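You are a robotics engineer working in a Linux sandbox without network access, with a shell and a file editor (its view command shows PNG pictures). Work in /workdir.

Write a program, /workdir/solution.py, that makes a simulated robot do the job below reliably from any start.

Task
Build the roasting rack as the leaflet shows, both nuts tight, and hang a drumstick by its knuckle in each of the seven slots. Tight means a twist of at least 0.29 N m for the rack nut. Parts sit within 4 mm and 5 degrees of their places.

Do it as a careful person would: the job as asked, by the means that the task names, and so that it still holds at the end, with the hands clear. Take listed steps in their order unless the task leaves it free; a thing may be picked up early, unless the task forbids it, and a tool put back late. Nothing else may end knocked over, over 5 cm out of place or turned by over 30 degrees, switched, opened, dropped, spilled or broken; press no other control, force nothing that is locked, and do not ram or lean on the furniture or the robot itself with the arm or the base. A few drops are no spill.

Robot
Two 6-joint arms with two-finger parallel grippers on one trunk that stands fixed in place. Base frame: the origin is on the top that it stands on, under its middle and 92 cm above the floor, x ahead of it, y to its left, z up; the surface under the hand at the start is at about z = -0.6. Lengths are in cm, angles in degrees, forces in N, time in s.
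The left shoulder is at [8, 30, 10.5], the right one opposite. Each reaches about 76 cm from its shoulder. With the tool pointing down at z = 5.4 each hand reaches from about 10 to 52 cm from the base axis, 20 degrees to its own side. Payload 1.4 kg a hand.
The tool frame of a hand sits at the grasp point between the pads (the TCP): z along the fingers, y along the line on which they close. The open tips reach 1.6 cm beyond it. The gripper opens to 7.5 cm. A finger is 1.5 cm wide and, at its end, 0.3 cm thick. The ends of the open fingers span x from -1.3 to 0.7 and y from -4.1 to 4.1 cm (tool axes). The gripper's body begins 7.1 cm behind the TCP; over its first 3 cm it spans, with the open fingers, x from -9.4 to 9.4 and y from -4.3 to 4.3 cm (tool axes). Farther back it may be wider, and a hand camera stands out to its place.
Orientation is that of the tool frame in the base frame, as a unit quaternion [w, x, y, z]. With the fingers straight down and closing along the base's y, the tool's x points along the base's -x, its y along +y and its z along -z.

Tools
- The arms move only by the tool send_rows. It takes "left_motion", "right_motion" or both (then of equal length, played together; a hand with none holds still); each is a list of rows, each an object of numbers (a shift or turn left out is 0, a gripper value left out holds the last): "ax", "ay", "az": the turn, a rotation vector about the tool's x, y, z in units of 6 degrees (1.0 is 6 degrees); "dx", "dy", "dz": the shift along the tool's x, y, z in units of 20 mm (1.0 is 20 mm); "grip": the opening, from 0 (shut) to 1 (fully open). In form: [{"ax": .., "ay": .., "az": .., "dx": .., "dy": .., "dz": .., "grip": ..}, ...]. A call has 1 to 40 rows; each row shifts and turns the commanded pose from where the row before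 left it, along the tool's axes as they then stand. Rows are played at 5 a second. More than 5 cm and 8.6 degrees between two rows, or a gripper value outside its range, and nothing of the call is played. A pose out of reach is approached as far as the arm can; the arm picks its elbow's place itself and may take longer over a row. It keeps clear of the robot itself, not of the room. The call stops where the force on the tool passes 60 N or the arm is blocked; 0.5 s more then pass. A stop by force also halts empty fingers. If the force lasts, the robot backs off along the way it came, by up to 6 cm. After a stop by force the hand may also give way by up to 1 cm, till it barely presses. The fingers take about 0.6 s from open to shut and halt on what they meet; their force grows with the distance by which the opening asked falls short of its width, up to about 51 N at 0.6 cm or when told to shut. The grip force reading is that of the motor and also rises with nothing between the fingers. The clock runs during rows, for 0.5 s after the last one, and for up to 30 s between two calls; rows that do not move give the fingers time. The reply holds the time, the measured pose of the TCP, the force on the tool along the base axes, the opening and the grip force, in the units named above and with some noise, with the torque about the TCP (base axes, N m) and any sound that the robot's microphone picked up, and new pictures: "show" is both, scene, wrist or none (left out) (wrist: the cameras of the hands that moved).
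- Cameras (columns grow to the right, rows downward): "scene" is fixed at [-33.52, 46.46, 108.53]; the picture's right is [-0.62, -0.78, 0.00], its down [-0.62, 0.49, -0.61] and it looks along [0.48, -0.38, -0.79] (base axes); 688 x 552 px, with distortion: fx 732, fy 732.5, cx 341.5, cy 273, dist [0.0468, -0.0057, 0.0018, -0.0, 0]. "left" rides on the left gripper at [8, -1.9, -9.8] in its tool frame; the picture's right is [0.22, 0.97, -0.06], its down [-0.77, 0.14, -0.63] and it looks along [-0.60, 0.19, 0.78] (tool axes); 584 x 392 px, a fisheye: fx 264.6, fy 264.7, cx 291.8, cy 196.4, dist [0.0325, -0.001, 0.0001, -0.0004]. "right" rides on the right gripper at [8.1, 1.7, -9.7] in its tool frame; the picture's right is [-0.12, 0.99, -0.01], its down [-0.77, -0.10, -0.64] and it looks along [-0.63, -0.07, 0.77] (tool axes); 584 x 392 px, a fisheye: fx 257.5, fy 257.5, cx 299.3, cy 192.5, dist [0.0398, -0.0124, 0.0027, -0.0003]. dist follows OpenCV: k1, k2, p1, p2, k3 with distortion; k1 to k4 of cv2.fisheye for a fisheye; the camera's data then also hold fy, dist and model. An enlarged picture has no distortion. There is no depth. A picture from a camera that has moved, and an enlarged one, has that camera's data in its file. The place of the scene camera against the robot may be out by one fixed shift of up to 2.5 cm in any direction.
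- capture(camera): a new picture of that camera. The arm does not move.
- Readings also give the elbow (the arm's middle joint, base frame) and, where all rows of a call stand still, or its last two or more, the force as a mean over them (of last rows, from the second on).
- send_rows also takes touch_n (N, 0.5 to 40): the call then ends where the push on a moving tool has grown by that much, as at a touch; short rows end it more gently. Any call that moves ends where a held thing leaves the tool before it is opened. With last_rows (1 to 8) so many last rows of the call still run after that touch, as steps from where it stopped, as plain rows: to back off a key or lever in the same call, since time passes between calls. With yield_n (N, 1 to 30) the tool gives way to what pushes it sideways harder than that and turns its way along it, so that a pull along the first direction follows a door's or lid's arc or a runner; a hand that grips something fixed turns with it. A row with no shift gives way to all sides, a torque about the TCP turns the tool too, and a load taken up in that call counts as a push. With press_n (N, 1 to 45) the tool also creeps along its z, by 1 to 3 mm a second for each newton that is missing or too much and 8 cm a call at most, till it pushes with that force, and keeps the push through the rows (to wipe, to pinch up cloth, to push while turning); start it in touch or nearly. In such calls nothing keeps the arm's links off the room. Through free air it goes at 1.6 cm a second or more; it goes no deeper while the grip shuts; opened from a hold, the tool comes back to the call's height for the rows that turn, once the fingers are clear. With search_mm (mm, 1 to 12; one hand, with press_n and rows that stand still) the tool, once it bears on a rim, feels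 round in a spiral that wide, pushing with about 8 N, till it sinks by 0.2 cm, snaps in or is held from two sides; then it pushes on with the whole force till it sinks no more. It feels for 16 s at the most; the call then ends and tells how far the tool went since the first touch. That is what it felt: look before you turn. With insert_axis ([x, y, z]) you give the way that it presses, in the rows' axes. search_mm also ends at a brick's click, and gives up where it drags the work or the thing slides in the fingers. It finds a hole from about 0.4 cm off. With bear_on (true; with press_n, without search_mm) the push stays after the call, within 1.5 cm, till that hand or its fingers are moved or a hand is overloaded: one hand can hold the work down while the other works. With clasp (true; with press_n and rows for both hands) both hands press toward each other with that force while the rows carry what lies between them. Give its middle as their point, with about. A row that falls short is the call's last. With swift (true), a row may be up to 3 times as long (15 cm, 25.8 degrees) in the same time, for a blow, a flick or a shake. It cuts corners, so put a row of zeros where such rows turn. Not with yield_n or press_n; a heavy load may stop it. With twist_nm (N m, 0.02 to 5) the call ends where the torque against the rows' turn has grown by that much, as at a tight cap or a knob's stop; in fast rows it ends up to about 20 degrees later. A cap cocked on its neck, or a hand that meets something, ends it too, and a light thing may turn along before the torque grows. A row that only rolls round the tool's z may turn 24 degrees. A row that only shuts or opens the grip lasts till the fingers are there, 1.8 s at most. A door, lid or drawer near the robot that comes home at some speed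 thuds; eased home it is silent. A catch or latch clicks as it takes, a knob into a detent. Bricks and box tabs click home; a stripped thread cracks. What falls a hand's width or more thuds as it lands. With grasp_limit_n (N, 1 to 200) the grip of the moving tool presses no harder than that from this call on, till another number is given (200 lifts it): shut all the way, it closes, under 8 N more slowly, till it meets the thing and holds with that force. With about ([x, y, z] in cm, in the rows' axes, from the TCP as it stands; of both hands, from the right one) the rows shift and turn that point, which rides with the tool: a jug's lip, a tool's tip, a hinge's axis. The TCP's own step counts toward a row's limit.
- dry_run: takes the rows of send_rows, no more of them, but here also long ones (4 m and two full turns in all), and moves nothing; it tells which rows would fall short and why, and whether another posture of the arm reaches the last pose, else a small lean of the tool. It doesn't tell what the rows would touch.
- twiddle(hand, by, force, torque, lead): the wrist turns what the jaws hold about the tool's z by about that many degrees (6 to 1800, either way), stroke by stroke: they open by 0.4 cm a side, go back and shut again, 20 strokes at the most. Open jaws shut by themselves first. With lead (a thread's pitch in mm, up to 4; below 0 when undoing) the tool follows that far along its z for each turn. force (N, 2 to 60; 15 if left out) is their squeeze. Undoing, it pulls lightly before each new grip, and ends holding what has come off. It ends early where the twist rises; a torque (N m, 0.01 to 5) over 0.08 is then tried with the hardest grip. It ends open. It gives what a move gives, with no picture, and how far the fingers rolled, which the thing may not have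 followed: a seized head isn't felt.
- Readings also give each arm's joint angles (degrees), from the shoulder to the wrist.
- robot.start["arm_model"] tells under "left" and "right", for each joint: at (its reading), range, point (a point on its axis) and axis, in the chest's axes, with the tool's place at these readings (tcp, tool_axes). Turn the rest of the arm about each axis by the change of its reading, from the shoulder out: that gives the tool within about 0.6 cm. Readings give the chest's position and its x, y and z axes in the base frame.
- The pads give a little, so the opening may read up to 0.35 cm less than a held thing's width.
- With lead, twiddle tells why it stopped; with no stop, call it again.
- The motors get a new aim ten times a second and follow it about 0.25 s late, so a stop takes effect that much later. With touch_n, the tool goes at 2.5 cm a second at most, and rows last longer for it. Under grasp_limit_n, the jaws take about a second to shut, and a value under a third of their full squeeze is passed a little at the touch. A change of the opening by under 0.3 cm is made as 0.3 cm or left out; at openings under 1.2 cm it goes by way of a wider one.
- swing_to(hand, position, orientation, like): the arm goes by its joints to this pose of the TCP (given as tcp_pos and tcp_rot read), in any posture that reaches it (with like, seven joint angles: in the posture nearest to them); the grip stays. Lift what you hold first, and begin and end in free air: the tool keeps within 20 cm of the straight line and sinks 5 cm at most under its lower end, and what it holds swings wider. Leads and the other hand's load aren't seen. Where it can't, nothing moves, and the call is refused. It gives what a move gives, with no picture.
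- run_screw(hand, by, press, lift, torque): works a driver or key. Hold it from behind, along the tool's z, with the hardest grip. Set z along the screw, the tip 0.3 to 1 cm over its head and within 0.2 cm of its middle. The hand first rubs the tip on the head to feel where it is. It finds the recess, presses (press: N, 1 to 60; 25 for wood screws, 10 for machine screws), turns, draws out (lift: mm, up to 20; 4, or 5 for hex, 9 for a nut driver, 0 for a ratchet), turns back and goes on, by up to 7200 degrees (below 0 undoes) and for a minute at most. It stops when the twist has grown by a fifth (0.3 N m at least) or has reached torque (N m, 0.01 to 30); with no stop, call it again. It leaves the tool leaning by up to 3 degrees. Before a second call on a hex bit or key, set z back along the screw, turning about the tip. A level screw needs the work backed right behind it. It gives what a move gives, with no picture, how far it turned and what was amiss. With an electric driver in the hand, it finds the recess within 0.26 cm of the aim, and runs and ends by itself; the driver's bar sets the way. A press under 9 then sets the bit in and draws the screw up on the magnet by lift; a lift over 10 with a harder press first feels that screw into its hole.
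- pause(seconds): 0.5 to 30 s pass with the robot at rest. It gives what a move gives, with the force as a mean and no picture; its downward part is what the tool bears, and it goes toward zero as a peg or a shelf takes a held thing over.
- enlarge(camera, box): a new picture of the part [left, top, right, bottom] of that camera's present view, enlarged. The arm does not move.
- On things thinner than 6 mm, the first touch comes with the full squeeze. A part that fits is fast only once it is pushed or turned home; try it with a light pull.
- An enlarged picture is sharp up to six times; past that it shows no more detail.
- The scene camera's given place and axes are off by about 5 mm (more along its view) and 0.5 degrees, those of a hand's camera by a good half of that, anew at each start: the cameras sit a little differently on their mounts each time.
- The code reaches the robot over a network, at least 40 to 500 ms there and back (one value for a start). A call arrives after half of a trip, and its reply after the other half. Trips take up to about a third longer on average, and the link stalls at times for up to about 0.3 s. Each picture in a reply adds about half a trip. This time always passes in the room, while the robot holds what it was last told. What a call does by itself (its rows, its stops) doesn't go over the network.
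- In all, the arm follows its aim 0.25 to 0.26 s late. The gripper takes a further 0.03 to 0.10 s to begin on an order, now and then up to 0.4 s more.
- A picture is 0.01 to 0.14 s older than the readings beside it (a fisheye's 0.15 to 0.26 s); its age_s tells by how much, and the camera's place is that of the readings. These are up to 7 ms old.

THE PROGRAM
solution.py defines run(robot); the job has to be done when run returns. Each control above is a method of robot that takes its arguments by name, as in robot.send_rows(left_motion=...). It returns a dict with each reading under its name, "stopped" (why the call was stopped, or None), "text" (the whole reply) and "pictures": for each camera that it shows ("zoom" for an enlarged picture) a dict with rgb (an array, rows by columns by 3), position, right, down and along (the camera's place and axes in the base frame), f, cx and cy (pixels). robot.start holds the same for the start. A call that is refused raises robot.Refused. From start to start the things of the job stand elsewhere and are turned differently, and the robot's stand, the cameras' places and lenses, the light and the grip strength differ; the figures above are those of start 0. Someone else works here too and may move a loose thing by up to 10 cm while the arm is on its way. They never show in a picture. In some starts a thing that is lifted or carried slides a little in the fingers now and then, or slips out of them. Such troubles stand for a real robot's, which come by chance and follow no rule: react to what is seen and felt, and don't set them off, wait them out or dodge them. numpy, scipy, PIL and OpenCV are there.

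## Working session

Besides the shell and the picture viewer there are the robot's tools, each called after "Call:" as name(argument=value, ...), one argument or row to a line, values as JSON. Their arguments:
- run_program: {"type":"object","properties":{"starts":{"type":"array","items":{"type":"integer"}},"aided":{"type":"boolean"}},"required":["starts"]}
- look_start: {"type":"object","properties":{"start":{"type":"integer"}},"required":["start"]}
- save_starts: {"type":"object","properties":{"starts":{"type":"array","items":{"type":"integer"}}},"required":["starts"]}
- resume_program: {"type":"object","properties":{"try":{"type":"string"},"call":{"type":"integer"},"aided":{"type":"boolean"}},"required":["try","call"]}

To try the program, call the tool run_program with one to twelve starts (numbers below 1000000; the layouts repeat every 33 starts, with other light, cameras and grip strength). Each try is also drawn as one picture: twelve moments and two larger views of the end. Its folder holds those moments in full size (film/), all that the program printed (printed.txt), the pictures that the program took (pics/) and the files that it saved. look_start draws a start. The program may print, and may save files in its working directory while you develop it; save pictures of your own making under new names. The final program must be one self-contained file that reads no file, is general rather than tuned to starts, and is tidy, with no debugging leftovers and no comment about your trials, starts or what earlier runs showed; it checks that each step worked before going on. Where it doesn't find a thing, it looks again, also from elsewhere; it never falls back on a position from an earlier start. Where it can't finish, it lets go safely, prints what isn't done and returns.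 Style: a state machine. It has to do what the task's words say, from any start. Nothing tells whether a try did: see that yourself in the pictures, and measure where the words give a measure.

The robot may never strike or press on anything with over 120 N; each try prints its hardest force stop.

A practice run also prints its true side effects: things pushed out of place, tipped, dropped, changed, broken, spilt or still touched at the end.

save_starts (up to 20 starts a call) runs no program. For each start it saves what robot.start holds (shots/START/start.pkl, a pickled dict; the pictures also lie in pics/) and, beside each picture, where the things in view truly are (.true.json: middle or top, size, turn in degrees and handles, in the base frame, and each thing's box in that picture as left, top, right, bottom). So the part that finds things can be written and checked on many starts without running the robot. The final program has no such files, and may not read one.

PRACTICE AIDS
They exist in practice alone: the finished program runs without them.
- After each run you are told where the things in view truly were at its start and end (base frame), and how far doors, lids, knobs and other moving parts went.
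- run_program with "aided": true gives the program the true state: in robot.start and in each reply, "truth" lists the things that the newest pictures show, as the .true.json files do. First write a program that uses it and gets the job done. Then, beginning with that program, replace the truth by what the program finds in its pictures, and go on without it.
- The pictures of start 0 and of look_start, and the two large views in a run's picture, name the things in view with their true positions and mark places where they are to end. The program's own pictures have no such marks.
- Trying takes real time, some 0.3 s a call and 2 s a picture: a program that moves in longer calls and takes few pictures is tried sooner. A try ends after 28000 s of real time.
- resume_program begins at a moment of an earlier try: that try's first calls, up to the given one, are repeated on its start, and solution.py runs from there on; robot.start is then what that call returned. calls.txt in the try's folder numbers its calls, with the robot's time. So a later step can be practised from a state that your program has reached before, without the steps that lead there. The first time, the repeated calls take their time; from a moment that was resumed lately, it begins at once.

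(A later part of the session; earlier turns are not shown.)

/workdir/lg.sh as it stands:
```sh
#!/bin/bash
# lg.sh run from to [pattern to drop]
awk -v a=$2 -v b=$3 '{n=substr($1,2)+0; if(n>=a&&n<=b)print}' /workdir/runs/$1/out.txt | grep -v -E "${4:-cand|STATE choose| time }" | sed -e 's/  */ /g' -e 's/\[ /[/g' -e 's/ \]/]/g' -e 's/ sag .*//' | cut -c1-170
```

View /workdir/start0/pics/000_scene.png

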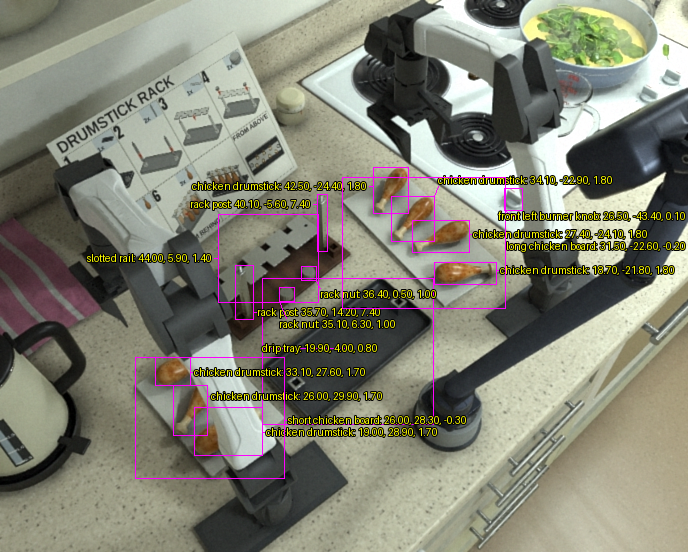

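```bash
cd /workdir; cat rl.py off.py; sed -n 1164,1184p runs/039_start121/calls.txt | cut -c1-150; cat src/arm.py
```

```text
# rail's sideways place (cm, + = back) relative to where it was laid, at the last check before hanging and at each hang
from off import *
import sys,re,glob
for d in sorted(sum([glob.glob('runs/'+g) for g in sys.argv[1:]],[])):
    R=Run(d[5:]); J=R.load(R.cks[-1]); t=open(d+'/out.txt').read()
    if 'hung' not in t: continue
    F=[(int(m[1]),np.array(m[2].split(),float)) for m in re.finditer(r'\[(\d+)\] +fit\d+ rail \[(.*?)\]',t)]
    held=[int(m[1]) for m in re.finditer(r'\[(\d+)\] held',t)]; c0=int(re.search(r'\[(\d+)\] STATE hang',t)[1])
    J0=R.load(c0); views=[R.view(c) for c in R.calls if c0-15<c<=c0]
    f=refit(OUTLINES['tray'],views,J0.tray.T,J.scale,pose(p=J0.tray.T[:3,3]),BUILT['tray']); y=f.T[:3,1]
    ser=[[p for c,p in F if c<=h][-1] for h in [c0]+held]+[F[-1][1]]
    print(d[5:],'%.2f'%f.support,' '.join('%5.2f'%((p-f.T[:3,3])@y) for p in ser))
# offline replay helper: R=Run('022_start0',ck); R.view(call) ; code namespace g
import os,pickle,glob,numpy as np,cv2
from PIL import Image
from mont import mont
import __main__
np.set_printoptions(precision=2,suppress=True,linewidth=200)
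g=__main__.__dict__
exec(''.join(open('/workdir/src/%s.py'%x).read() for x in 'kin cam fit find arm room plan job'.split()),g)
g['P']=lambda *a:print(*['%.2f'%x if isinstance(x,float) else x for x in a])
class Run:
    def __init__(s,name,ck=None,offset=0):
        s.d=d='/workdir/runs/'+name; s.L=L=pickle.load(open(d+'/log.pkl','rb'))
        fs=sorted(glob.glob(d+'/pics/*_zoom.png'),key=lambda f:int(os.path.basename(f).split('_')[0]))
        s.calls=[i for i,(n,k,r) in enumerate(L) if i and 'zoom' in r['pictures']]
        s.files=dict(zip(s.calls,fs[:len(s.calls)] if not offset else fs[len(fs)-len(s.calls):]))
        s.cks=sorted(int(f.split('_')[-1][:-4]) for f in glob.glob(d+'/ck_*.pkl'))
        if ck is not None: s.load(ck)
    def load(s,ck):
        ck=max([c for c in s.cks if c<=ck] or [s.cks[0]])
        u=pickle.Unpickler(open(s.d+'/ck_%d.pkl'%ck,'rb')); u.persistent_load=lambda i:None if i=='robot' else g['Trouble']() if i=='trouble' else g[i[6:]]
        s.J=u.load(); return s.J
    def view(s,c,play=None):
        n,k,r=s.L[c]; p=dict(r['pictures']['zoom'],rgb=np.array(Image.open(s.files[c]).convert('RGB'))); h=k['camera']
        op=[x[2][h+'_opening'] for x in s.L[:c] if h+'_opening' in x[2]][-1]
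        C=s.J.calibration; v=C.view(p,h,op)
        if play is None and s.L[c-1][0]=='enlarge' and s.L[c-1][1]['camera']==h:
            w=s.view(c-1); C.place(v,w.play); v.doubt=w.doubt
        else: C.locate(v)
        return v
def over(v,outline,T,s,im=None,c=(0,255,0)):
    im=v.rgb.copy() if im is None else im
    for e in g['visible_edges'](g['OUTLINES'][outline] if isinstance(outline,str) else outline,T,s,v)[0]:
        cv2.polylines(im,[np.clip(v.project(g['apply'](T,np.array([e[0]*.75+e[1]*.25,e[0]*.25+e[1]*.75])))*16,-1e6,1e6).astype(np.int32).reshape(-1,1,2)],False,c,1,cv2.LINE_AA,4)
    return im
1164 1778.2 s enlarge
1165 1787.8 s send_rows
1166 1796.3 s send_rows
1167 1800.4 s send_rows
1168 1800.6 s enlarge
1169 1800.8 s enlarge
1170 1802.9 s send_rows
1171 1803.1 s enlarge
1172 1803.3 s enlarge
1173 1804.9 s send_rows
1174 1805.7 s send_rows
1175 1808.5 s send_rows
1176 1809.3 s send_rows
1177 1810.2 s send_rows
1178 1811.0 s send_rows
1179 1811.9 s send_rows
1180 1812.9 s send_rows
1181 1815.2 s send_rows
1182 1818.0 s send_rows
1183 1818.1 s enlarge
1184 1818.3 s enlarge


# --------------------------------------------------------------------- arms
class Trouble(Exception):
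    """A step did not go as planned."""


class Barred(Trouble):
    def __init__(self, arm):
        super().__init__(f"the {arm.hand} arm fell short")
        self.arm = arm


FULL_OPENING = 7.5
FRICTION, STIFFNESS = np.array([0.15, 0.55, 0.52, 0.35, 0.3, 0.27]), np.array([80, 80, 75, 10, 10, 10])
FINGER_BALLS = np.array([(x, y, z, r) for y, z, r, xs in (
    (0.15, 1.2, 0.4, (-0.6, 0.3)), (0.45, 0, 0.55, (-1.3, 0.2)), (0.85, -1.5, 0.9, (-2.7, -1.4, -0.1)),
    (1.4, -3.3, 1.4, (-4.4, -2.5, -0.6)), (1.8, -5.3, 1.8, (-7, -4, -1))) for x in xs])
HAND_BALLS = np.array([(*p, 1.9) for p in ring(3.3, 7, (-4.4, 0, -8))] + [(-4.4, 0, z, 3.3) for z in (-10, -14, -18)])
N_HAND_BALLS = 2 * len(FINGER_BALLS) + len(HAND_BALLS) + 3
LINK_BALLS = {1: np.array([(0, 0, z, 4.5) for z in (17, 24)]),
              2: np.array([(x, 0, 5.5, 4.2) for x in (2, 8, 14, 20, 24.5)]),
              3: np.array([(0, 0, -6, 4.5), (4, 0, -6, 4.0), (-4, 0, -6, 4.0)])}
WIDE = (0, -0.85), 1.1


def finger_balls(span):
    """Balls over both fingers in the tool's frame, the tips first."""
    finger = FINGER_BALLS + (0, span / 2, 0, 0)
    return np.stack([finger, finger * (1, -1, 1, 1)], 1).reshape(-1, 4)


def dangle(tool, hold):
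    """The pose into which a drumstick swings when its knuckle is held lightly."""
    y, knuckle = tool[..., :3, 1], (tool @ hold @ (0, 0, KNUCKLE_MIDDLE, 1))[..., :3]
    x = unit(np.cross(y, Z))
    return pose(np.stack([x, y, np.cross(x, y)], -1), knuckle - KNUCKLE_MIDDLE * np.cross(x, y))


class Arm:
    """One arm. Its joint angles are those of the motors; its poses are the true ones."""

    def __init__(self, robot, hand, calibration):
        self.robot, self.hand, self.calibration, self.other = robot, hand, calibration, None
        self.lens, self.reply = robot.start["pictures"][hand], robot.start
        self.aim = self.sent = self.q
        self.span, self.squeeze, self.sag, self.play = FULL_OPENING, 200, np.zeros(6), np.zeros(6)
        self.load = self.by = self.hold = self.grasped = self.lift = self.wide = None
        self.rest, self.idle_twists, self.trail, self.refusals = np.array([0.0, -20, 84, 86, 0, 0]), [0.06], [self.aim], []

    @property
    def q(self):
        return inverse(self.hand, read_pose(self.reply, self.hand))

    @property
    def opening(self):
        return self.reply[self.hand + "_opening"]

    @property
    def grip_force(self):
        return self.reply[self.hand + "_finger_force"]

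    @property
    def dangling(self):
        return self.load is not None and self.by == "knuckle"

    @property
    def force(self):
        return np.array(self.reply.get(self.hand + "_mean force") or self.reply[self.hand + "_wrist_force"])

    @property
    def torque(self):
        return np.array(self.reply[self.hand + "_ft_torque"])

    def tool(self, q=None):
        """The tool's pose at these angles, or where it stands."""
        q = self.q if q is None else q
        true = q + self.calibration.offset(self.hand, q) + self.play
        return shifted(forward(self.hand, true), self.calibration.stand(self.hand))

    def angles(self, poses):
        q = inverse(self.hand, shifted(poses, -self.calibration.stand(self.hand))) - self.play
        return q - self.calibration.offset(self.hand, q - self.calibration.offset(self.hand, q))

    def nearest(self, poses, give=15):
        """Joint angles along poses; at a joint's limit the tool keeps its place and turns by up to so many degrees."""
        def misfit(q, target):
            off = inv(target) @ self.tool(q)
            return np.r_[60 * off[:3, 3], turn_of(off) * (1.4, 1, 1)]

        path = np.vstack([self.aim, self.angles(poses)])
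        for k in np.nonzero(slack(path[1:]) < 0)[0]:
            guess = np.clip(path[k + 1] if slack(path[k + 1]) > -30 else path[k], LOW, HIGH)
            fit = optimize.least_squares(misfit, guess, bounds=(LOW, HIGH), args=(poses[k],), ftol=1e-3, max_nfev=25)
            if norm(fit.fun) > give:
                raise Trouble("a pose is out of reach")
            path[k + 1] = fit.x
        return path[1:]

    def balls(self, q, span=None):
        """Centres and radii of balls over the fingers (tips first), hand and links; with no span given also over the load."""
        load = self.load if span is None else None
        eye = self.calibration.camera(self.hand)[:3, 3]
        hand = [finger_balls(max(self.span, self.opening) if span is None else span), HAND_BALLS,
                np.c_[np.linspace(eye + (0.8, 0, -0.7), (2, 0, -12.5), 3), [1.6, 1.4, 1.4]]]
        if load:
            hand.append(np.c_[apply(self.hold, load.balls[:, :3]), load.balls[:, 3]])
        frames, groups = chain(self.hand, q + self.calibration.offset(self.hand, q)), {6: np.vstack(hand), **LINK_BALLS}
        centres = [g[:, :3] @ frames[k][..., :3, :3].swapaxes(-1, -2) + frames[k][..., None, :3, 3] for k, g in groups.items()]
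        radii = [g[:, 3] for g in groups.values()]
        if load and self.by == "knuckle":
            hanging = dangle(frames[6], self.hold)
            centres.append(load.balls[:, :3] @ hanging[..., :3, :3].swapaxes(-1, -2) + hanging[..., None, :3, 3])
            radii.append(load.balls[:, 3])
        return np.concatenate(centres, -2) + self.calibration.stand(self.hand), np.concatenate(radii)

    def send(self, path, span=None, lead=0.0, swift=False):
        """Play a row for each of these joint angles, led by so many degrees; the first row sets the fingers' span."""
        orders = np.vstack([self.sent, np.clip(path + self.sag + lead, LOW - 0.4, HIGH + 0.4)])
        poses, longest = forward(self.hand, orders), np.array([4.8, 8.3]) * (3 if swift else 1)
        poses = np.concatenate([poses[:1]] + [line(a, b, *longest) for a, b in zip(poses, poses[1:])])
        steps = inv(poses[:-1]) @ poses[1:]
        rows = [dict(zip(("ax", "ay", "az", "dx", "dy", "dz"), map(float, r)))
                for r in np.c_[turn_of(steps) / 6, steps[:, :3, 3] / 2]]
        if span is not None:
            self.span, self.trail, rows[0]["grip"] = span, [], float(np.clip(span / FULL_OPENING, 0, 1))
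        self.wide = None
        for first in range(0, len(rows), 40):
            self.reply = self.robot.send_rows(swift=swift, grasp_limit_n=self.squeeze,
                                              **{self.hand + "_motion": rows[first:first + 40]})
            if self.reply["stopped"] or "out of reach" in self.reply["text"]:
                trouble = Trouble(self.reply["stopped"]) if self.reply["stopped"] else Barred(self)
                self.trail += list(path[:effort(np.array(path), self.q).argmin()])
                self.start_afresh(self.reply)
                self.other.start_afresh(self.reply)
                raise trouble
        self.aim, self.sent, self.trail = np.array(path[-1]), orders[-1], [*self.trail, *path][-12:]

    def start_afresh(self, reply):
        """After a call of either arm that ended early, make the pose that is read the one from which the next rows start."""
        self.reply = reply
        self.aim = self.sent = self.q
        with contextlib.suppress(self.robot.Refused):
            self.reply = self.robot.swing_to(hand=self.hand, position=reply[self.hand + "_tcp_pos"],
                                             orientation=reply[self.hand + "_tcp_rot"])

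    def back_out(self):
        """Go back along the last stretch of the way."""
        self.send([self.aim, *self.trail[:-13:-1]])

    def wait(self, rows=2):
        self.send([self.aim] * rows, lead=self.sent - self.aim - self.sag)

    def grip(self, span, squeeze=200):
        self.squeeze = squeeze
        self.send([self.aim], span, self.sent - self.aim - self.sag)

    def pinch(self, width, squeeze):
        """Shut the fingers lightly. They keep the force of their first touch, so it may take some goes from close by."""
        for gap in (0, *(0.38, 0.35, 0.41) * 3):
            if gap:
                self.grip(self.opening + gap, 1)
            for limit in (1, 2, 4):
                self.grip(0, limit)
                if self.opening < width + 0.25:
                    break
            if self.grip_force < squeeze + 1.4 or self.opening > width + 0.3:
                break
        self.squeeze = squeeze

    def sweep(self, way):
        """Go through joint angles, starting and ending each stretch softly."""
        corners, path, speed = np.vstack([self.aim, way]), [], 2.5 if self.load else 4.0
        for a, b in zip(corners, corners[1:]):
            poses = forward(self.hand, np.linspace(a, b, 9))
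            steps = inv(poses[:-1]) @ poses[1:]
            length = np.maximum(norm(steps[:, :3, 3]), norm(turn_of(steps)) / 1.8).sum()
            pace = np.minimum(np.arange(1, math.ceil(length / speed) + 3), 3.0)
            pace = np.cumsum(np.minimum(pace, pace[::-1]))
            path.append(a + np.outer(pace / pace[-1], b - a))
        self.play = np.zeros(6)
        self.send(np.vstack(path))

    def follow(self, poses, swift=False, give=15, press=0.0):
        """Go through poses, each joint led by what its friction holds it back.

        To press, the joints are led so that the tool would sink by so many cm and pushes straight down where it can't."""
        path = self.nearest(np.asarray(poses), give)
        moved = path - np.vstack([[self.q] * 3, path])[:-3]
        rise = (forward(self.hand, path[:, None] + np.eye(6) / 2) - forward(self.hand, path[:, None] - np.eye(6) / 2))[..., 2, 3]
        bearing = rise / STIFFNESS * (-press / (rise ** 2 / STIFFNESS).sum(1))[:, None]
        self.send(path, lead=FRICTION * np.tanh(moved / 0.15) + bearing, swift=swift)

    def slide(self, target, step=1.0, give=15):
        self.follow(line(self.tool(self.aim), target, step), give=give)

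    def bear(self, target, press):
        self.slide(target, 0.2)
        self.follow([target] * 4, press=press * np.arange(1, 5) / 4)

    def circle(self, centre, radius, press):
        self.follow(shifted(centre, [*ring(radius, 10, 0)[np.arange(11) % 10], (0, 0, 0)]), press=press)

    def creep(self, target, points=(0, 0, 0), within=0.08, tries=4):
        """Work against sag and friction until the readings put these points of the tool on the target."""
        for _ in range(tries):
            if norm((apply(self.tool(), points) - apply(target, points)) * (1, 1, 0.6)).max() < within:
                break
            self.follow([target])
            self.sag = np.clip(self.sag + 0.4 * (self.aim - self.q), -1, 1)

    def picture(self, centre, half):
        reply = self.robot.enlarge(camera=self.hand, box=zoom_box(self.lens, centre, half))
        return self.calibration.view(reply["pictures"]["zoom"], self.hand, self.opening)

    def glance(self):
        """A wide picture from where the hand stands; it also tells the joints' play."""
        if self.wide is None:
            self.wide = self.picture(*WIDE)
            self.calibration.locate(self.wide)
            self.play = self.wide.play
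        return self.wide

    def look(self, points, margin=1.0):
        """A picture that is enlarged on these points."""
        wide = self.glance()
        seen = apply(inv(wide.T), np.reshape(points, (-1, 3)))
        depth = np.maximum(seen[:, 2:], 0.45 * norm(seen)[:, None])
        lo, hi = ((seen[:, :2] - margin) / depth).min(0), ((seen[:, :2] + margin) / depth).max(0)
        hi[1] = max(hi[1], 2 * WIDE[0][1] - lo[1])
        view = self.picture((lo + hi) / 2, np.clip((hi - lo).max() / 2, 0.25, 1.4))
        self.calibration.place(view, wide.play)
        view.doubt = wide.doubt
        return view
```

```bash
cd /workdir; cat > rl2.py <<'E'
# rail's y (cm, + = back) relative to the tray as last measured by rack_lean; at hangs (h) and checks (c)
import sys,re,glob,numpy as np
for d in sorted(sum([glob.glob('runs/'+g) for g in sys.argv[1:]],[])):
    t=open(d+'/out.txt').read()
    L=list(re.finditer(r'\[(\d+)\] lean \[(.*?)\] \[.*?\] \S+ \[(.*?)\]',t))
    if 'hung' not in t or not L: continue
    A=lambda s:np.array(s.split(),float)
    F=[(int(m[1]),A(m[2])) for m in re.finditer(r'\[(\d+)\] +fit\d+ rail \[(.*?)\]',t)]
    c0=int(L[-1][1]); lean=A(L[-1][2])[1]; p0=[p for c,p in F if c<=c0][-1]
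    ev=sorted([(int(m[1]),'h') for m in re.finditer(r'\[(\d+)\] held',t)]+list({(int(m[1]),'c') for m in re.finditer(r'\[(\d+)\] seen nut',t) if int(m[1])>c0}))
    print(d[5:],'%.2f |'%lean,' '.join('%s%.2f'%(k,lean+([p for c,p in F if c<=h][-1]-p0)[0]) for h,k in ev))
E
python rl2.py '037*' '038*' '039*'; sed -n 1,265p src/plan.py
```

```text
037_start100 -0.01 | h-0.05 h-0.09 h-0.18 h-0.18 h-0.13 h-0.21 h-0.34 c-0.19
037_start102 -0.13 | h-0.26 h-0.29 h-0.38 h-0.41 h-0.13 h-0.11 h-0.22 c-0.16
037_start103 0.03 | h0.01 h-0.02 h0.22 h0.37 h0.25 h0.16
037_start104 -0.09 | h-0.14 h-0.14 h-0.23 h-0.26 h-0.16 h-0.24 h-0.05 c-0.01
037_start105 0.05 | h-0.02 h-0.06 h0.05 h0.22 h0.03 h-0.20 h-0.16 c-0.02 h-0.02 c-0.03
037_start106 -0.06 | h-0.33 h-0.45
037_start123 0.06 | h-0.15 h-0.03 h-0.14 h0.28 h0.01 h-0.05 h0.09 c-0.09 h-0.09 c-0.06
037_start128 0.04 | h0.06 c0.06 h-0.18 h-0.20 h0.20 h-0.06 h0.38 h0.01 c-0.09 h-0.09 c-0.09
037_start130 0.01 | h0.31 h-0.08 h-0.23 h-0.31 h-0.25 h-0.49 h-0.28 c-0.25
038_start109 0.13 | h0.06 h0.07 h-0.18 h0.05 h-0.06 h-0.24 h-0.33 c-0.13
038_start113 0.13 | h-0.04 h0.06 h-0.04 h-0.07 h-0.10 h-0.06 h-0.10 c-0.04 h-0.04 c-0.02
038_start115 0.07 | h0.19 h-0.26 h-0.06 h0.26 h-0.02 h-0.05 h-0.14 c-0.06
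038_start120 0.11 | h0.12 h0.16 h0.01 h0.02 h0.06 h-0.05 h0.07 c-0.03
038_start125 -0.05 | h-0.33 h-0.35 h-0.40 h-0.76 h-0.25 h-0.31 h-0.23 c0.01 h0.01 c0.01
038_start127 -0.08 | h-0.39 h-0.19 h-0.07 h-0.23 h-0.17 h-0.13 h-0.11 c-0.24 h-0.24 c-0.13
038_start131 0.05 | h0.12 h0.30 h0.27 h-0.01 h0.13 h-0.02 h-0.19 c-0.12
038_start134 -0.00 | h-0.11 h-0.14 h0.03 h0.11 h-0.05 h-0.09 h-0.12 c-0.04
038_start136 -0.12 | h-0.17 h-0.37 h-0.25 h-0.44 h-0.25 h-0.18 h-0.01 c-0.08 h-0.08 c-0.06 h-0.06 c-0.10 h-0.10 c-0.08 c-0.12 h-0.12 c-0.10
039_start107 -0.16 | h-0.45 h-0.25 h-0.25 h-0.27 c-0.24 c-0.26 h-0.25 h-0.27 h-0.05 c-0.26 c-0.25 c-0.23 c-0.20 c-0.12
039_start108 0.06 | h-0.11 h-0.17 h-0.33 h-0.10 c-0.04 c-0.09 h-0.21 h-0.17 h-0.20 c-0.08 c-0.01 c-0.04 c-0.03 c-0.01 c0.00
039_start110 -0.06 | h0.09 h0.07 h-0.06 h-0.13 c-0.19 c-0.36 c-0.34 c-0.35 c-0.36 c-0.38 c-0.36 c-0.27 c-0.31 h-0.53 c-0.35
039_start111 -0.16 | h-0.33 h-0.45 h-0.23 h-0.13 c-0.14 h-0.36 h-0.17 h-0.04 c-0.17 c-0.16 c-0.13 c-0.11 c-0.12 c-0.13 c-0.14
039_start112 0.09 | h0.20 h0.21 h0.08 h0.13 c-0.01 c-0.03 h-0.01 h-0.07 h-0.12 c0.02 c0.04 c0.03 c-0.11 c0.07
039_start114 -0.29 | h-0.48 h-0.50 h-0.63 h-0.62 c-0.43 h-0.48 h-0.45 h-0.66 c-0.34
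039_start121 0.03 | h-0.16 h-0.02 h-0.05 h-0.09 c-0.07 c-0.26 c-0.24 c-0.25 c-0.14 h0.13 c-0.19
039_start135 -0.19 | h-0.12 h-0.37 h-0.31 h-0.27 c-0.12 c-0.13 c-0.26 c-0.27 c-0.32 c-0.32 c-0.30 c-0.28 c-0.30 c-0.25 c-0.31 h-0.23 h-0.19 h-0.41 c-0.28 c-0.25 c-0.23 c-0.24 c-0.31 c-0.26 c-0.25 c-0.24 c-0.20
039_start139 -0.22 | h-0.51 c-0.15 h-0.08 h0.05 h-0.24 c-0.28 c-0.30 h-0.36 h-0.39 h-0.29 c-0.09 c-0.13 c-0.10 c-0.11 c-0.13 c-0.12 c-0.13 c-0.13 c-0.10 c-0.11 c-0.13 c-0.11


# ------------------------------------------------------------------- grasps
TIP, PAD_MIDDLE, PAD_HALF = 1.6, -0.15, 0.85
WIDTHS = {"post": POST_WIDTH, "rail": SLOT_PITCH - 2 * SLOT_HALF, "nut": 2 * NUT_RADIUS, "knuckle": 2 * KNUCKLE_RADIUS, "drumstick": 3.9}
SPANS, BRACING_SPAN, HANGING_SPAN = {"post": 4.0, "rail": 5.25, "nut": 4.6, "knuckle": 4.2, "drumstick": 5.5}, 1.1, 3.6
HANGING_PLACE, HANGING_WAY, HANGING_LAG = 1.88, ((3.3, 1.4), (2.1, 1.2), (0, 0.7), (0, 4)), 15

HOPELESS = -5
Plan = collections.namedtuple("Plan", "merit arm part grasp goal")
Turning = collections.namedtuple("Turning", "merit grasp high low brace")


def best(choices):
    return max(choices, key=lambda choice: choice.merit)


def share_out(table, urgency=1):
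    """One plan from each row and column of a table, such that their merits add up best."""
    merits = np.multiply([[plan.merit for plan in row] for row in table], urgency)
    return [table[i][j] for i, j in zip(*optimize.linear_sum_assignment(merits, maximize=True))]


def leaning(yaw, lean, spot, depth):
    """Tool poses that lean from straight down, the camera's side sinking, with the spot so deep between the tips."""
    R = turn(Z, yaw) @ turn(Y, -np.asarray(lean, float)) @ DOWN
    return pose(R, spot - R[..., 0] * PAD_MIDDLE - R[..., 2] * (TIP - np.asarray(depth)[..., None]))


def lean_of(up):
    """The lean at which this direction of the tool points upward."""
    return math.degrees(math.atan2(-up[0], -up[2]))


def plumb(yaw, up):
    """A tool pose with this yaw in which this direction of the tool points upward."""
    tool = leaning(yaw, lean_of(up), np.zeros(3), 0.0)
    return pose(turn(unit(np.cross(tool[:3, 1], Z)), math.degrees(math.asin(up[1])))) @ tool


def tip_depth(height, lean):
    """How deep a spot at this height over a floor can lie between tips that lean so far."""
    return (height - PAD_HALF * abs(np.sin(np.radians(lean)))) / np.cos(np.radians(lean))


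def nut_grasps(yaw, lean, scale):
    return leaning(yaw, lean, Z * 1.15 * scale, tip_depth(1.15 * scale - 0.2, lean))


def lowest_tip(tools, span):
    x, y = combinations((PAD_MIDDLE - PAD_HALF, PAD_MIDDLE + PAD_HALF), (-span / 2, span / 2))
    return (tools[..., 2, :2] @ (x, y)).min(-1) + tools[..., 2, 2:] @ (TIP, 1)


def underside(part, T):
    return (T[..., 2, :3] @ part.balls[:, :3].T - part.balls[:, 3]).min(-1) + T[..., 2, 3]


def footing(part, T):
    """The point of the floor under the middle of a part that rests at T."""
    return np.r_[apply(T, part.balls[:, :3].mean(0))[:2], underside(part, T)]


def spun(part, R, places, step=30):
    """Poses in which a part, tilted like R and turned any way round, rests with its middle on one of these places."""
    poses = pose(turn(Z, range(0, 360, step)) @ R) @ pose(p=-part.balls[:, :3].mean(0))
    return np.concatenate([shifted(poses, place - np.outer(underside(part, poses), Z)) for place in places])


def stopovers(room, part, tray):
    """Free poses in which a part can be set down to be taken anew; a nut that has tipped gets nearer to upright."""
    if part.kind == "rail":
        yaw, x, along = combinations([*range(45, 136, 15), *range(-135, -44, 15)], (-5, 0, 5), (-4.5, -2, 0, 2, 4.5))
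        stops = tray.at(0, 0, TRAY_RIM + RAIL_THICKNESS) @ pose(turn(Z, yaw), np.outer(x, X)) @ pose(p=np.outer(along, X))
        holders = inv(stops)[:, :2] @ np.transpose([post.homes[0][:, 3] for post in room.fitted("post")])
        return room.vacant(part, stops[(abs(holders) > RAIL_HALF[:, None] * part.scale + 2).any(1).all(1)], [tray])
    homes = [p.homes[0] for p in room.all(part.kind) if p.homes]
    if part.kind == "drumstick" and part.homes:
        return room.vacant(part, np.concatenate([spun(part, T[:3, :3], [footing(part, T)], 180) for T in homes]))
    places = [footing(part, T) for T in [part.T, *homes]]
    if part.kind == "drumstick":
        return room.vacant(part, spun(part, part.T[:3, :3], [*places, *ring(5, 4, places[0])], 45))
    R = turn(Y, 90 * (part.T[2, 2] < -0.5)) if part.kind == "nut" else part.T[:3, :3]
    return room.vacant(part, spun(part, R, [*places, tray.at(0, 0, TRAY_FLOOR)[:3, 3]]))


def across(drumstick, along, side, lean, roll):
    """Tool poses that close across a lying drumstick, so far along it."""
    T, depth = drumstick.T, tip_depth(0.95 * drumstick.scale - abs(roll) / 70, lean)
    spots = apply(T, np.outer(along, drumstick.scale * Z))
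    return pose(turn(T[:3, 2], roll), spots) @ leaning(heading(np.outer(side, T[:3, 2])), lean, np.zeros(3), depth)


def grasps(part):
    """Tool poses, in the frame of a resting part, by which it can be carried, and what speaks against each."""
    T, s, floor = part.T, part.scale, underside(part, part.T)
    if part.kind == "post":
        yaw, lean, height = combinations(range(0, 360, 90), (-110, -90, *range(-50, 61, 10), 90, 110), (4, 7.5, 10.5, 12.3))
        picks = T @ leaning(yaw, lean, np.outer(height, Z * s), 1.4)
        against = abs(lean - 10) / 300 + np.clip((abs(lean) - 40) / 25, 0, 0.7) + 99 * ((abs(lean) <= 60) & (height < 10))
    elif part.kind == "drumstick":
        side, lean, roll = combinations((1, -1), range(-70, 71, 10), range(-40, 41, 8))
        picks, against = across(part, -7.0, side, lean, roll), abs(lean) / 200 + abs(roll) / 100
    elif part.kind == "nut":
        yaw, lean = combinations(range(0, 360, 30), range(-180, 180, 10))
        picks = T @ leaning(yaw, lean, Z * 1.15 * s, 0.9)
        against = abs(picks[:, 2, 1]) + abs(picks[:, 2, 0]) / 4
    else:
        yaw, lean, tab = combinations((90, -90), range(0, 51, 10), (-1, 0, 1))
        spots = np.c_[tab * SLOT_PITCH / 2, np.where(tab, 2.35, -2.35), np.full(len(tab), -RAIL_THICKNESS / 2)]
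        picks, raised = T @ leaning(yaw, lean, spots * s, tip_depth(1.1 * s, lean)), T[2, 3] > 1.5
        floor, against = floor * (not raised), 0.1 * abs(tab) + (abs(lean - 25) / 200 if raised else lean / 5)
    return inv(T) @ shifted(picks, np.outer(np.maximum(floor + 0.08 - lowest_tip(picks, WIDTHS[part.kind]), 0), Z)), against


def before(part, picks, share=1.0):
    """Where the hand stands just before it closes in, or this share of the way there."""
    return shifted(picks, share * (-6 * picks[..., :3, 2] if part.kind == "post" else 4.5 * Z))


def way_out(room, point, gap=9):
    """The level shift that takes a point from under the rail to so far from its middle line."""
    for rail in room.fitted("rail"):
        x, y, _ = apply(inv(rail.T), point)
        return rail.T[:3, 1] * (1, 1, 0) * np.sign(y) * (gap - abs(y)) * (abs(x) < 15 and abs(y) < 9)
    return np.zeros(3)


def raising(room, part, by):
    """The hand's first shifts with a part that it holds by that place, before it lifts it straight up.

    A knuckle raises its drumstick about the thick end or, close to an arm's foot or to the rack, draws it along."""
    T, radius, shares = part.T, (8.4 + KNUCKLE_MIDDLE) * part.scale, np.linspace(0, 1, 12)
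    if by != "knuckle":
        out = way_out(room, part.at(0, 0, -7)[:3, 3], 13) * (by == "drumstick")
        return np.outer(np.minimum(6 * shares, 2), Z) + np.outer(shares ** 2, out) if out.any() else np.zeros((1, 3))
    arc, top = np.linspace(math.asin(np.clip(T[2, 2], 0, 0.93)), math.asin(0.93), 12), T[:3, 3] + radius * (Z - T[:3, 2])
    roomy = min(norm(T[:2, 3] - foot(hand)[:2]) for hand in SIDE) > 15 and not way_out(room, top).any()
    rises = radius * (np.outer(np.cos(arc) - np.cos(arc[0]), unit(T[:3, 2] * (1, 1, 0)) * roomy) + np.outer(np.sin(arc) - np.sin(arc[0]), Z))
    return rises + np.outer(shares, way_out(room, T[:3, 3] + rises[-1]))


def merit_of(comfort):
    """A grasp with little room counts as much worse, and one with none as hopeless."""
    return comfort - 3 * np.maximum(0.25 - comfort, 0) - 9 * (comfort <= 0)


def pick_comfort(room, arm, part, picks, by):
    """How well the arm can close in on a part with each of these tool poses, shut its fingers and lift it."""
    rises = raising(room, part, by)
    then = [*rises[5::3], rises[-1] + 4 * Z] * (len(rises) > 1)
    stages = [before(part, picks, share) for share in (0, 1, 0.33, 0.67)] + [shifted(picks, shift) for shift in then]
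    comfort = room.comfort(arm, stages, SPANS[by] * part.scale, [part], give=np.repeat((0, 35), (4, len(then))))
    tips = np.vstack([finger_balls(span * part.scale)[:8] for span in np.linspace(WIDTHS[by], SPANS[by], 3)])
    closing = room.to_parts(tips[:, :3] @ picks[:, :3, :3].swapaxes(1, 2) + picks[:, None, :3, 3], tips[:, 3], [part])
    return np.minimum(comfort, 0.4 + 1.5 * closing.min(1))


def plan_carry(room, arm, part, goals, rise, worth=0.0):
    """The grasp and the goal that suit best for setting a part down from so far above."""
    if arm.load:
        holds, against, comfort = inv(arm.hold)[None], np.zeros(1), np.ones(1)
    else:
        holds, against = grasps(part)
        holds, against = holds[against < 9], against[against < 9]
        comfort = pick_comfort(room, arm, part, part.T @ holds, part.kind)
    comfort = np.repeat(comfort[:, None], len(goals), 1)
    live = np.nonzero(comfort > 0)
    ends = goals[live[1]] @ holds[live[0]]
    comfort[live] = np.minimum(comfort[live], room.comfort(arm, [ends, shifted(ends, rise * Z)], WIDTHS[part.kind] + 1, [part]))
    merit = merit_of(comfort) + worth - (against + room.whim(part, len(holds)))[:, None]
    k, goal = np.unravel_index(merit.argmax(), merit.shape)
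    return Plan(merit.max(), arm, part, holds[k], goals[goal])


def stroke(room, arm, seat, grasp, skip):
    """The widest range of turns about a nut's axis, highest first, that the arm can make with this grasp."""
    yaws, run, longest = np.arange(0, -720, -10), [], []
    poses = seat @ pose(turn(Z, yaws[:36])) @ grasp
    comfort = room.comfort(arm, [shifted(poses, Z * rise) for rise in (0.3, 1.0)], SPANS["nut"], skip)
    for yaw, free in zip(yaws, np.tile(comfort > 0.08, 2)):
        run = run + [yaw] if free else []
        longest = max(longest, run, key=len)
    return (longest[0], longest[-1]) if longest else (0, 0)


def bracing(room, helper, rail, x, beside):
    """A pose, in the rail's frame, in which a hand bears on the rail away from the nut at x and from the arm beside it."""
    along, yaw, lean = combinations(-np.sign(x) * SLOT_PITCH * np.array([0.25, 0.75, 1.25]), range(0, 360, 30), range(-20, 61, 10))
    braces = leaning(yaw, lean, np.outer(along, X * rail.scale), tip_depth(0, lean))
    comfort = room.comfort(helper, [shifted(rail.T @ braces, Z * rise) for rise in (0.5, 3)], BRACING_SPAN, [], beside)
    merit = merit_of(np.minimum(comfort, 0.6)) + abs(along) / 40 - abs(lean - 10) / 200
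    return braces[merit.argmax()] if merit.max() > -0.2 else None


def turning(room, arm, rail, x, lean):
    """How an arm can turn a nut at this end of the rail with this lean, if possible while the other hand braces the rack."""
    seat, grasp, ways = rail.at(x, 0, 0), nut_grasps(0, lean, rail.scale), []
    top, bottom = stroke(room, arm, seat, grasp, [nut for nut in room.all("nut") if nut.seat == x])
    for high, low in {(top, bottom), (top, max(top - 110, bottom)), (min(bottom + 110, top), bottom)}:
        poses = seat @ pose(turn(Z, np.linspace(high, low, 6)), 0.5 * Z) @ grasp
        brace = bracing(room, arm.other, rail, x, arm.angles(poses)) if high - low > 20 else None
        merit = merit_of(min((high - low - 20) / 140, 0.5)) + min(high - low, 170) / 250 - abs(lean - 15) / 100
        ways.append(Turning(merit + 0.5 * (brace is not None), grasp, high, low, brace))
    return best(ways)


def plan_nut(room, arm, nut, ways):
    """How an arm would take a nut; the goal is the way in which it would turn it."""
    def plan(way):
        if arm.load or nut.seat:
            return Plan(way.merit + room.whim(nut), arm, nut, None, way)
        turns = pose(turn(Z, np.arange(0, 360, 15))) @ way.grasp
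        comfort = pick_comfort(room, arm, nut, nut.T @ turns, "nut") if nut.T[2, 2] > 0.5 else np.full(len(turns), 10 * nut.T[2, 2] - 10)
        comfort += 0.1 * np.maximum(np.minimum(np.roll(comfort, 2), np.roll(comfort, -2)), 0)
        return Plan(way.merit + merit_of(min(comfort.max(), 0.6)) + room.whim(nut), arm, nut, turns[comfort.argmax()], way)

    return best(map(plan, ways))


def knuckle_spot(rail, slot, out, up):
    """Where a knuckle's middle is, so far out of its slot and above the rail."""
    return rail.at(slot[0], slot[1] * (HANGING_PLACE + out), KNUCKLE_MIDDLE + up)[:3, 3]


def hanging_ways(room, arm, rail, slot, skip=()):
    """Yaws and leans with which the hand can bring a knuckle into a slot, and the merit of each."""
    yaw, lean = combinations(np.arange(0, 360, 15), range(-20, 46, 5))
    poses = [leaning(yaw + heading(rail.T[:3, 1]), lean, knuckle_spot(rail, slot, *step), 0.8) for step in HANGING_WAY]
    merit = merit_of(np.minimum(room.comfort(arm, poses, 3.4, skip), 0.6)) - 0.2 * abs(np.sin(np.radians(yaw)))
    return yaw + heading(rail.T[:3, 1]), lean, merit - abs(lean - 12) / 200 + np.minimum(lean, 0) / 80


def plan_reseat(room, arm, rail, part):
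    """How an arm can take a hanging knuckle with the low corners of its pads, which stay above the rail."""
    yaw, lean, merit = hanging_ways(room, arm, rail, part.seat, [part])
    k = (merit + room.whim(part, len(merit))).argmax()
    sine, cosine = math.sin(math.radians(lean[k])), math.cos(math.radians(lean[k]))
    inset = (KNUCKLE_MIDDLE * part.scale - 0.18) / (abs(sine) + 0.7 * cosine)
    pick = leaning(yaw[k], lean[k], part.at(0, 0, KNUCKLE_MIDDLE)[:3, 3], 0.7 * inset)
    return Plan(merit[k], arm, part, inv(part.T) @ pick @ pose(p=math.copysign(PAD_HALF - inset, -sine) * X), part.seat)


def knuckle_picks(room, arm, part):
    """Tool poses that take a loose drumstick, the leans at which it will then hang straight, and the merit of each."""
    if part.upright():
        yaw, lean, side, roll = combinations(range(0, 360, 30), range(-10, 41, 10), [0], [0])
        picks = leaning(yaw, lean, part.at(0, 0, KNUCKLE_MIDDLE)[:3, 3], 0.9)
    else:
        side, lean, roll = combinations((1, -1), range(-60, 61, 10), range(-24, 25, 8))
        picks = across(part, KNUCKLE_MIDDLE, side, lean, roll)
    comfort = pick_comfort(room, arm, part, picks, "knuckle")
    merit = merit_of(np.minimum(comfort, 0.6)) - abs(lean) / 200 - np.maximum(abs(lean - 5) - 35, 0) / 40 - abs(roll) / 25
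    return picks, lean + side * HANGING_LAG, merit + room.whim(part, len(merit))


def plan_drumstick(room, part, slots, ways):
    """For each slot, the best plan to hang this drumstick there; the hanging ways are given by arm and slot."""
    def plan(arm, slot):
        (poses, straight, here), (_, leans, there) = picks[arm], ways[arm, slot]
        merit = here + (there - abs(straight[:, None] - leans) / 80).max(1)
        return Plan(merit.max(), arm, part, inv(part.T) @ poses[merit.argmax()], slot)

    picks = {arm: knuckle_picks(room, arm, part) for arm in room.arms}
    return [best(plan(arm, slot) for arm in room.arms) for slot in slots]
```

```bash
cd /workdir; ./lg.sh 039_start114 130 700 "cand|STATE choose| time |fast|fit[0-9]+ nut|miss|open" | cut -c1-150 | awk 'NR<=95'
```

```text
[136] fit13 rail [22.2 -14.32 6.4] d [-0.14 0.02 0.] [0.03 1.41 -0.22] sup 0.86 0.50 127 -
[140] STATE lay_rail
[140] fetch rail [21.89 -14.34 2.42] right 0.87 z [0.32 -0.38 -0.87]
[144] fit14 rail [23.26 -15.87 2.55] d [1.37 -1.54 0.13] [-0.02 0.13 6.96] sup 0.33 0.21 179 L
[144] TROUBLE lay_rail the rail is not where it was
[144] STATE recover
[144] STATE search
[155] STATE search
[165] STATE search
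[175] adopt rail [22.51 -14.83 3.87] [0.18 0.02 0.98] 0.54 0.79
[175] STATE lay_rail
[175] fetch rail [22.51 -14.83 3.87] right 0.50 z [0.03 -0.29 -0.96]
[179] fit15 rail [22.61 -15.02 3.9] d [0.1 -0.19 0.04] [0.02 0.05 -0.82] sup 0.75 0.45 177 L
[181] fit16 rail [22.65 -15.04 3.85] d [0.04 -0.02 -0.05] [0.6 1.06 -0.04] sup 0.85 0.54 128 L
[189] fit17 rail [22.71 -18.22 18.87] d [0.09 0.05 0.01] [0.41 2.62 0.08] sup 0.88 0.54 249 --
[189] fit18 frame [22.88 -18.03 -0.] d [-0.09 0. -0.] [-0. 0. 0.29] sup 0.72 0.39 281 --
[196] fit19 frame [22.87 -17.99 -0.] d [-0.01 0.04 -0.] [0. 0. -0.14] sup 0.70 0.42 220 --
[196] above [-0.08 -0.12 0.34 -0.12 -0.12 0.25]
[200] fit20 frame [22.86 -18.02 -0.] d [-0.01 -0.03 -0.] [0. 0. -0.05] sup 0.68 0.42 228 --
[200] above [-0.01 0.04 0.48 -0.03 0.04 0.46]
[202] below [-0.24 -0.12 -0.53 -0.21 -0.12 -0.83] [-0.7 -0.5 -1.3]
[203] pushed [0.12 0.06 -0.86 0.14 0.06 -0.81] [0.8 1.9 -0.2]
[204] home [0.23 -0.11 0.08 0.19 -0.11 0.04] [0.9 1.3 4.6]
[209] fit21 rail [22.98 -18.03 14.93] d [0.12 -0.01 0.01] [0.11 -0.9 0.05] sup 0.84 0.49 177 L
[209] rail [0. 0.12 14.21] [0.88 0.19 0.05]
[209] STATE fit_nut
[209] fetch nut [35.4 -13.64 0.84] right 1.86 z [-0. 0.42 -0.91]
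[220] stroke -220 -310 0.42 [0.5 0. -0.87 -8.79 0. 1.74]
[226] fit24 rail [22.99 -18.04 14.97] d [0.17 -0.03 0.] [0.18 -0.51 0.23] sup 0.74 0.41 336 LLLL
[226] fit25 stud [21.98 -30.72 0.4] d [-0.05 -0.06 -0.02] [0. -0. 0.] sup 0.95 0.50 80 LL
[226] fit26 stud [21.98 -30.73 0.4] d [-0. -0.01 -0.] [0. -0. 0.] sup 1.00 0.42 40 L
[232] above [-0.02 -0.01 0.47]
[234] below [-0.24 -0.12 -0.59] [1.5 -0.2 0.9]
[235] pushed [-0.33 -0.07 -0.58] [1.1 -1.2 2.2]
[242] braced [0.11 0.3 -0.23] [0.5 -0.9 2.5]
[377] wrench 5.00 [-0.02 0.02 0.02 0.01] 0.07 2.60 [-1.9 -0.4 7.1] left [-0.1, 0.3, 1.8]
[388] wrench 5.25 [-0.01 0.02 -0.02 0.01] 0.07 2.60 [-1.7 -0.1 5.9] left [1.0, -0.5, 1.8]
[400] wrench 5.50 [0.01 -0.01 0.01 0.02] 0.08 2.62 [-2. 0.3 7.3] left [-1.1, 0.1, 1.9]
[413] wrench 5.75 [0.03 0.03 0.05 0.02] 0.08 2.62 [-0.9 2.7 7.9] left [-0.2, -0.4, 1.5]
[425] wrench 6.00 [0.01 0.05 0.07 0.08] 0.08 2.64 [-0.9 0.4 5.3] left [-0.5, 0.6, -0.2]
[436] wrench 6.25 [0.17 0.27 0.15] 0.08 2.65 [-1. -2.7 7.4] left [-0.3, 0.9, 3.9]
[441] STATE check
[456] fit51 rail [24.07 -18.24 14.95] d [1.08 -0.2 -0.02] [-0.3 -1.23 2.92] sup 0.89 0.60 833 LLLLLLLL
[456] seen nut 12.10 [12.1 0.07 0.1]
[456] STATE fit_nut
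[456] stroke -220 -320 0.26 [0.5 0. -0.87 -8.79 0. 1.74]
[470] braced [-0.03 0.13 -0.22] [0. -0.1 1.2]
[490] wrench 6.53 [0.15 0.26 0.18 0.29 0.24 0.28 0.32 0.33 0.34 0.37 0.39 0.44] 0.08 2.60 [-1.2 -0.2 15.5] left [1.6, -0.5, 2.7]
[495] STATE check
[508] fit55 rail [24.2 -18.22 14.94] d [0.13 0.02 -0.02] [-0.04 0.68 -0.47] sup 0.89 0.58 839 LLLLLLLL
[508] seen nut 12.10 [12.1 0.08 0.01]
[508] STATE fit_nut
[508] fetch nut [34.08 -18.13 0.84] right 0.57 z [0.21 -0.37 -0.91]
[520] stroke -150 -280 0.42 None
[526] fit59 rail [24.88 -18.08 14.99] d [0.55 0.15 -0.] [-0.21 0.69 0.64] sup 0.85 0.47 211 LLLL
[526] fit60 stud [25.24 -5.41 0.38] d [-0.12 0.04 -0.04] [0. -0. -0.] sup 0.85 0.57 68 LL
[526] fit61 stud [25.24 -5.44 0.38] d [0. -0.03 -0.] [0. 0. -0.] sup 0.85 0.52 40 L
[533] above [0.05 0.09 0.14]
[539] above [0.04 -0.08 0.29]
[541] below [0.11 -0.21 -0.49] [-1. -0.8 -1.2]
[542] pushed [0.01 -0.2 -0.55] [1.9 1.7 3.6]
[636] wrench 5.42 [-0.01 -0.05 -0.02 0.01 0.05 0.04] 0.08 2.60 [0. 0.1 12.] left [1.4, -1.2, 0.8]
[652] wrench 5.78 [-0.04 -0.04 0.03 -0.03 0.03 0.08] 0.08 2.64 [-1.2 0.2 11.6] left [0.8, -0.7, 1.6]
[665] wrench 6.14 [0.05 0.13 0.11 0.47 0.47] 0.08 2.65 [-0.2 -1.5 11.1] left [0.2, 0.2, 2.0]
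[668] STATE check
[681] fit78 rail [25.01 -18.12 14.98] d [0.14 -0.04 -0.01] [0.21 0.08 -1.38] sup 0.12 0.07 786 LLLLLLLL
[681] fit79 rail [23.22 -13.83 14.99] d [0.02 -0.03 -0.] [-0.22 -0.31 -0.96] sup 0.84 0.56 788 LLLLLLLL
[681] seen nut 12.10 [12.11 0.08 -0.01]
[681] seen nut -12.10 [-12.06 0.04 -0.01]
[681] STATE straighten_rack
[688] fit82 rail [23.12 -13.77 15.] d [-0.09 0.06 0.01] [-0.5 -0.57 -0.11] sup 0.88 0.53 449 LLLL
[688] fit83 tray [23.21 -13.88 -0.] d [0.09 -0.1 0.] [-0. 0. 0.38] sup 0.67 0.39 138 LLLL
[688] lean [-0.07 -0.12] [1.07 -0.37 -0.38] 0.67 [23.21 -13.88]
[688] fetch rail [23.12 -13.77 15.] left 1.12 z [0.61 -0.24 -0.75]
[693] fit84 rail [22.86 -13.61 15.09] d [-0.26 0.16 0.09] [0.01 -0.01 -0.64] sup 0.77 0.43 145 L
[695] fit85 rail [22.41 -13.67 15.21] d [-0.45 -0.05 0.13] [-0.25 -0.4 0.54] sup 0.79 0.47 112 -
[699] rocked [-0.08 0.49 -0.01] [-1. 3.4 0.2]
[700] rocked [0.06 0.26 0.04] [0.6 -3.4 1.2]
```

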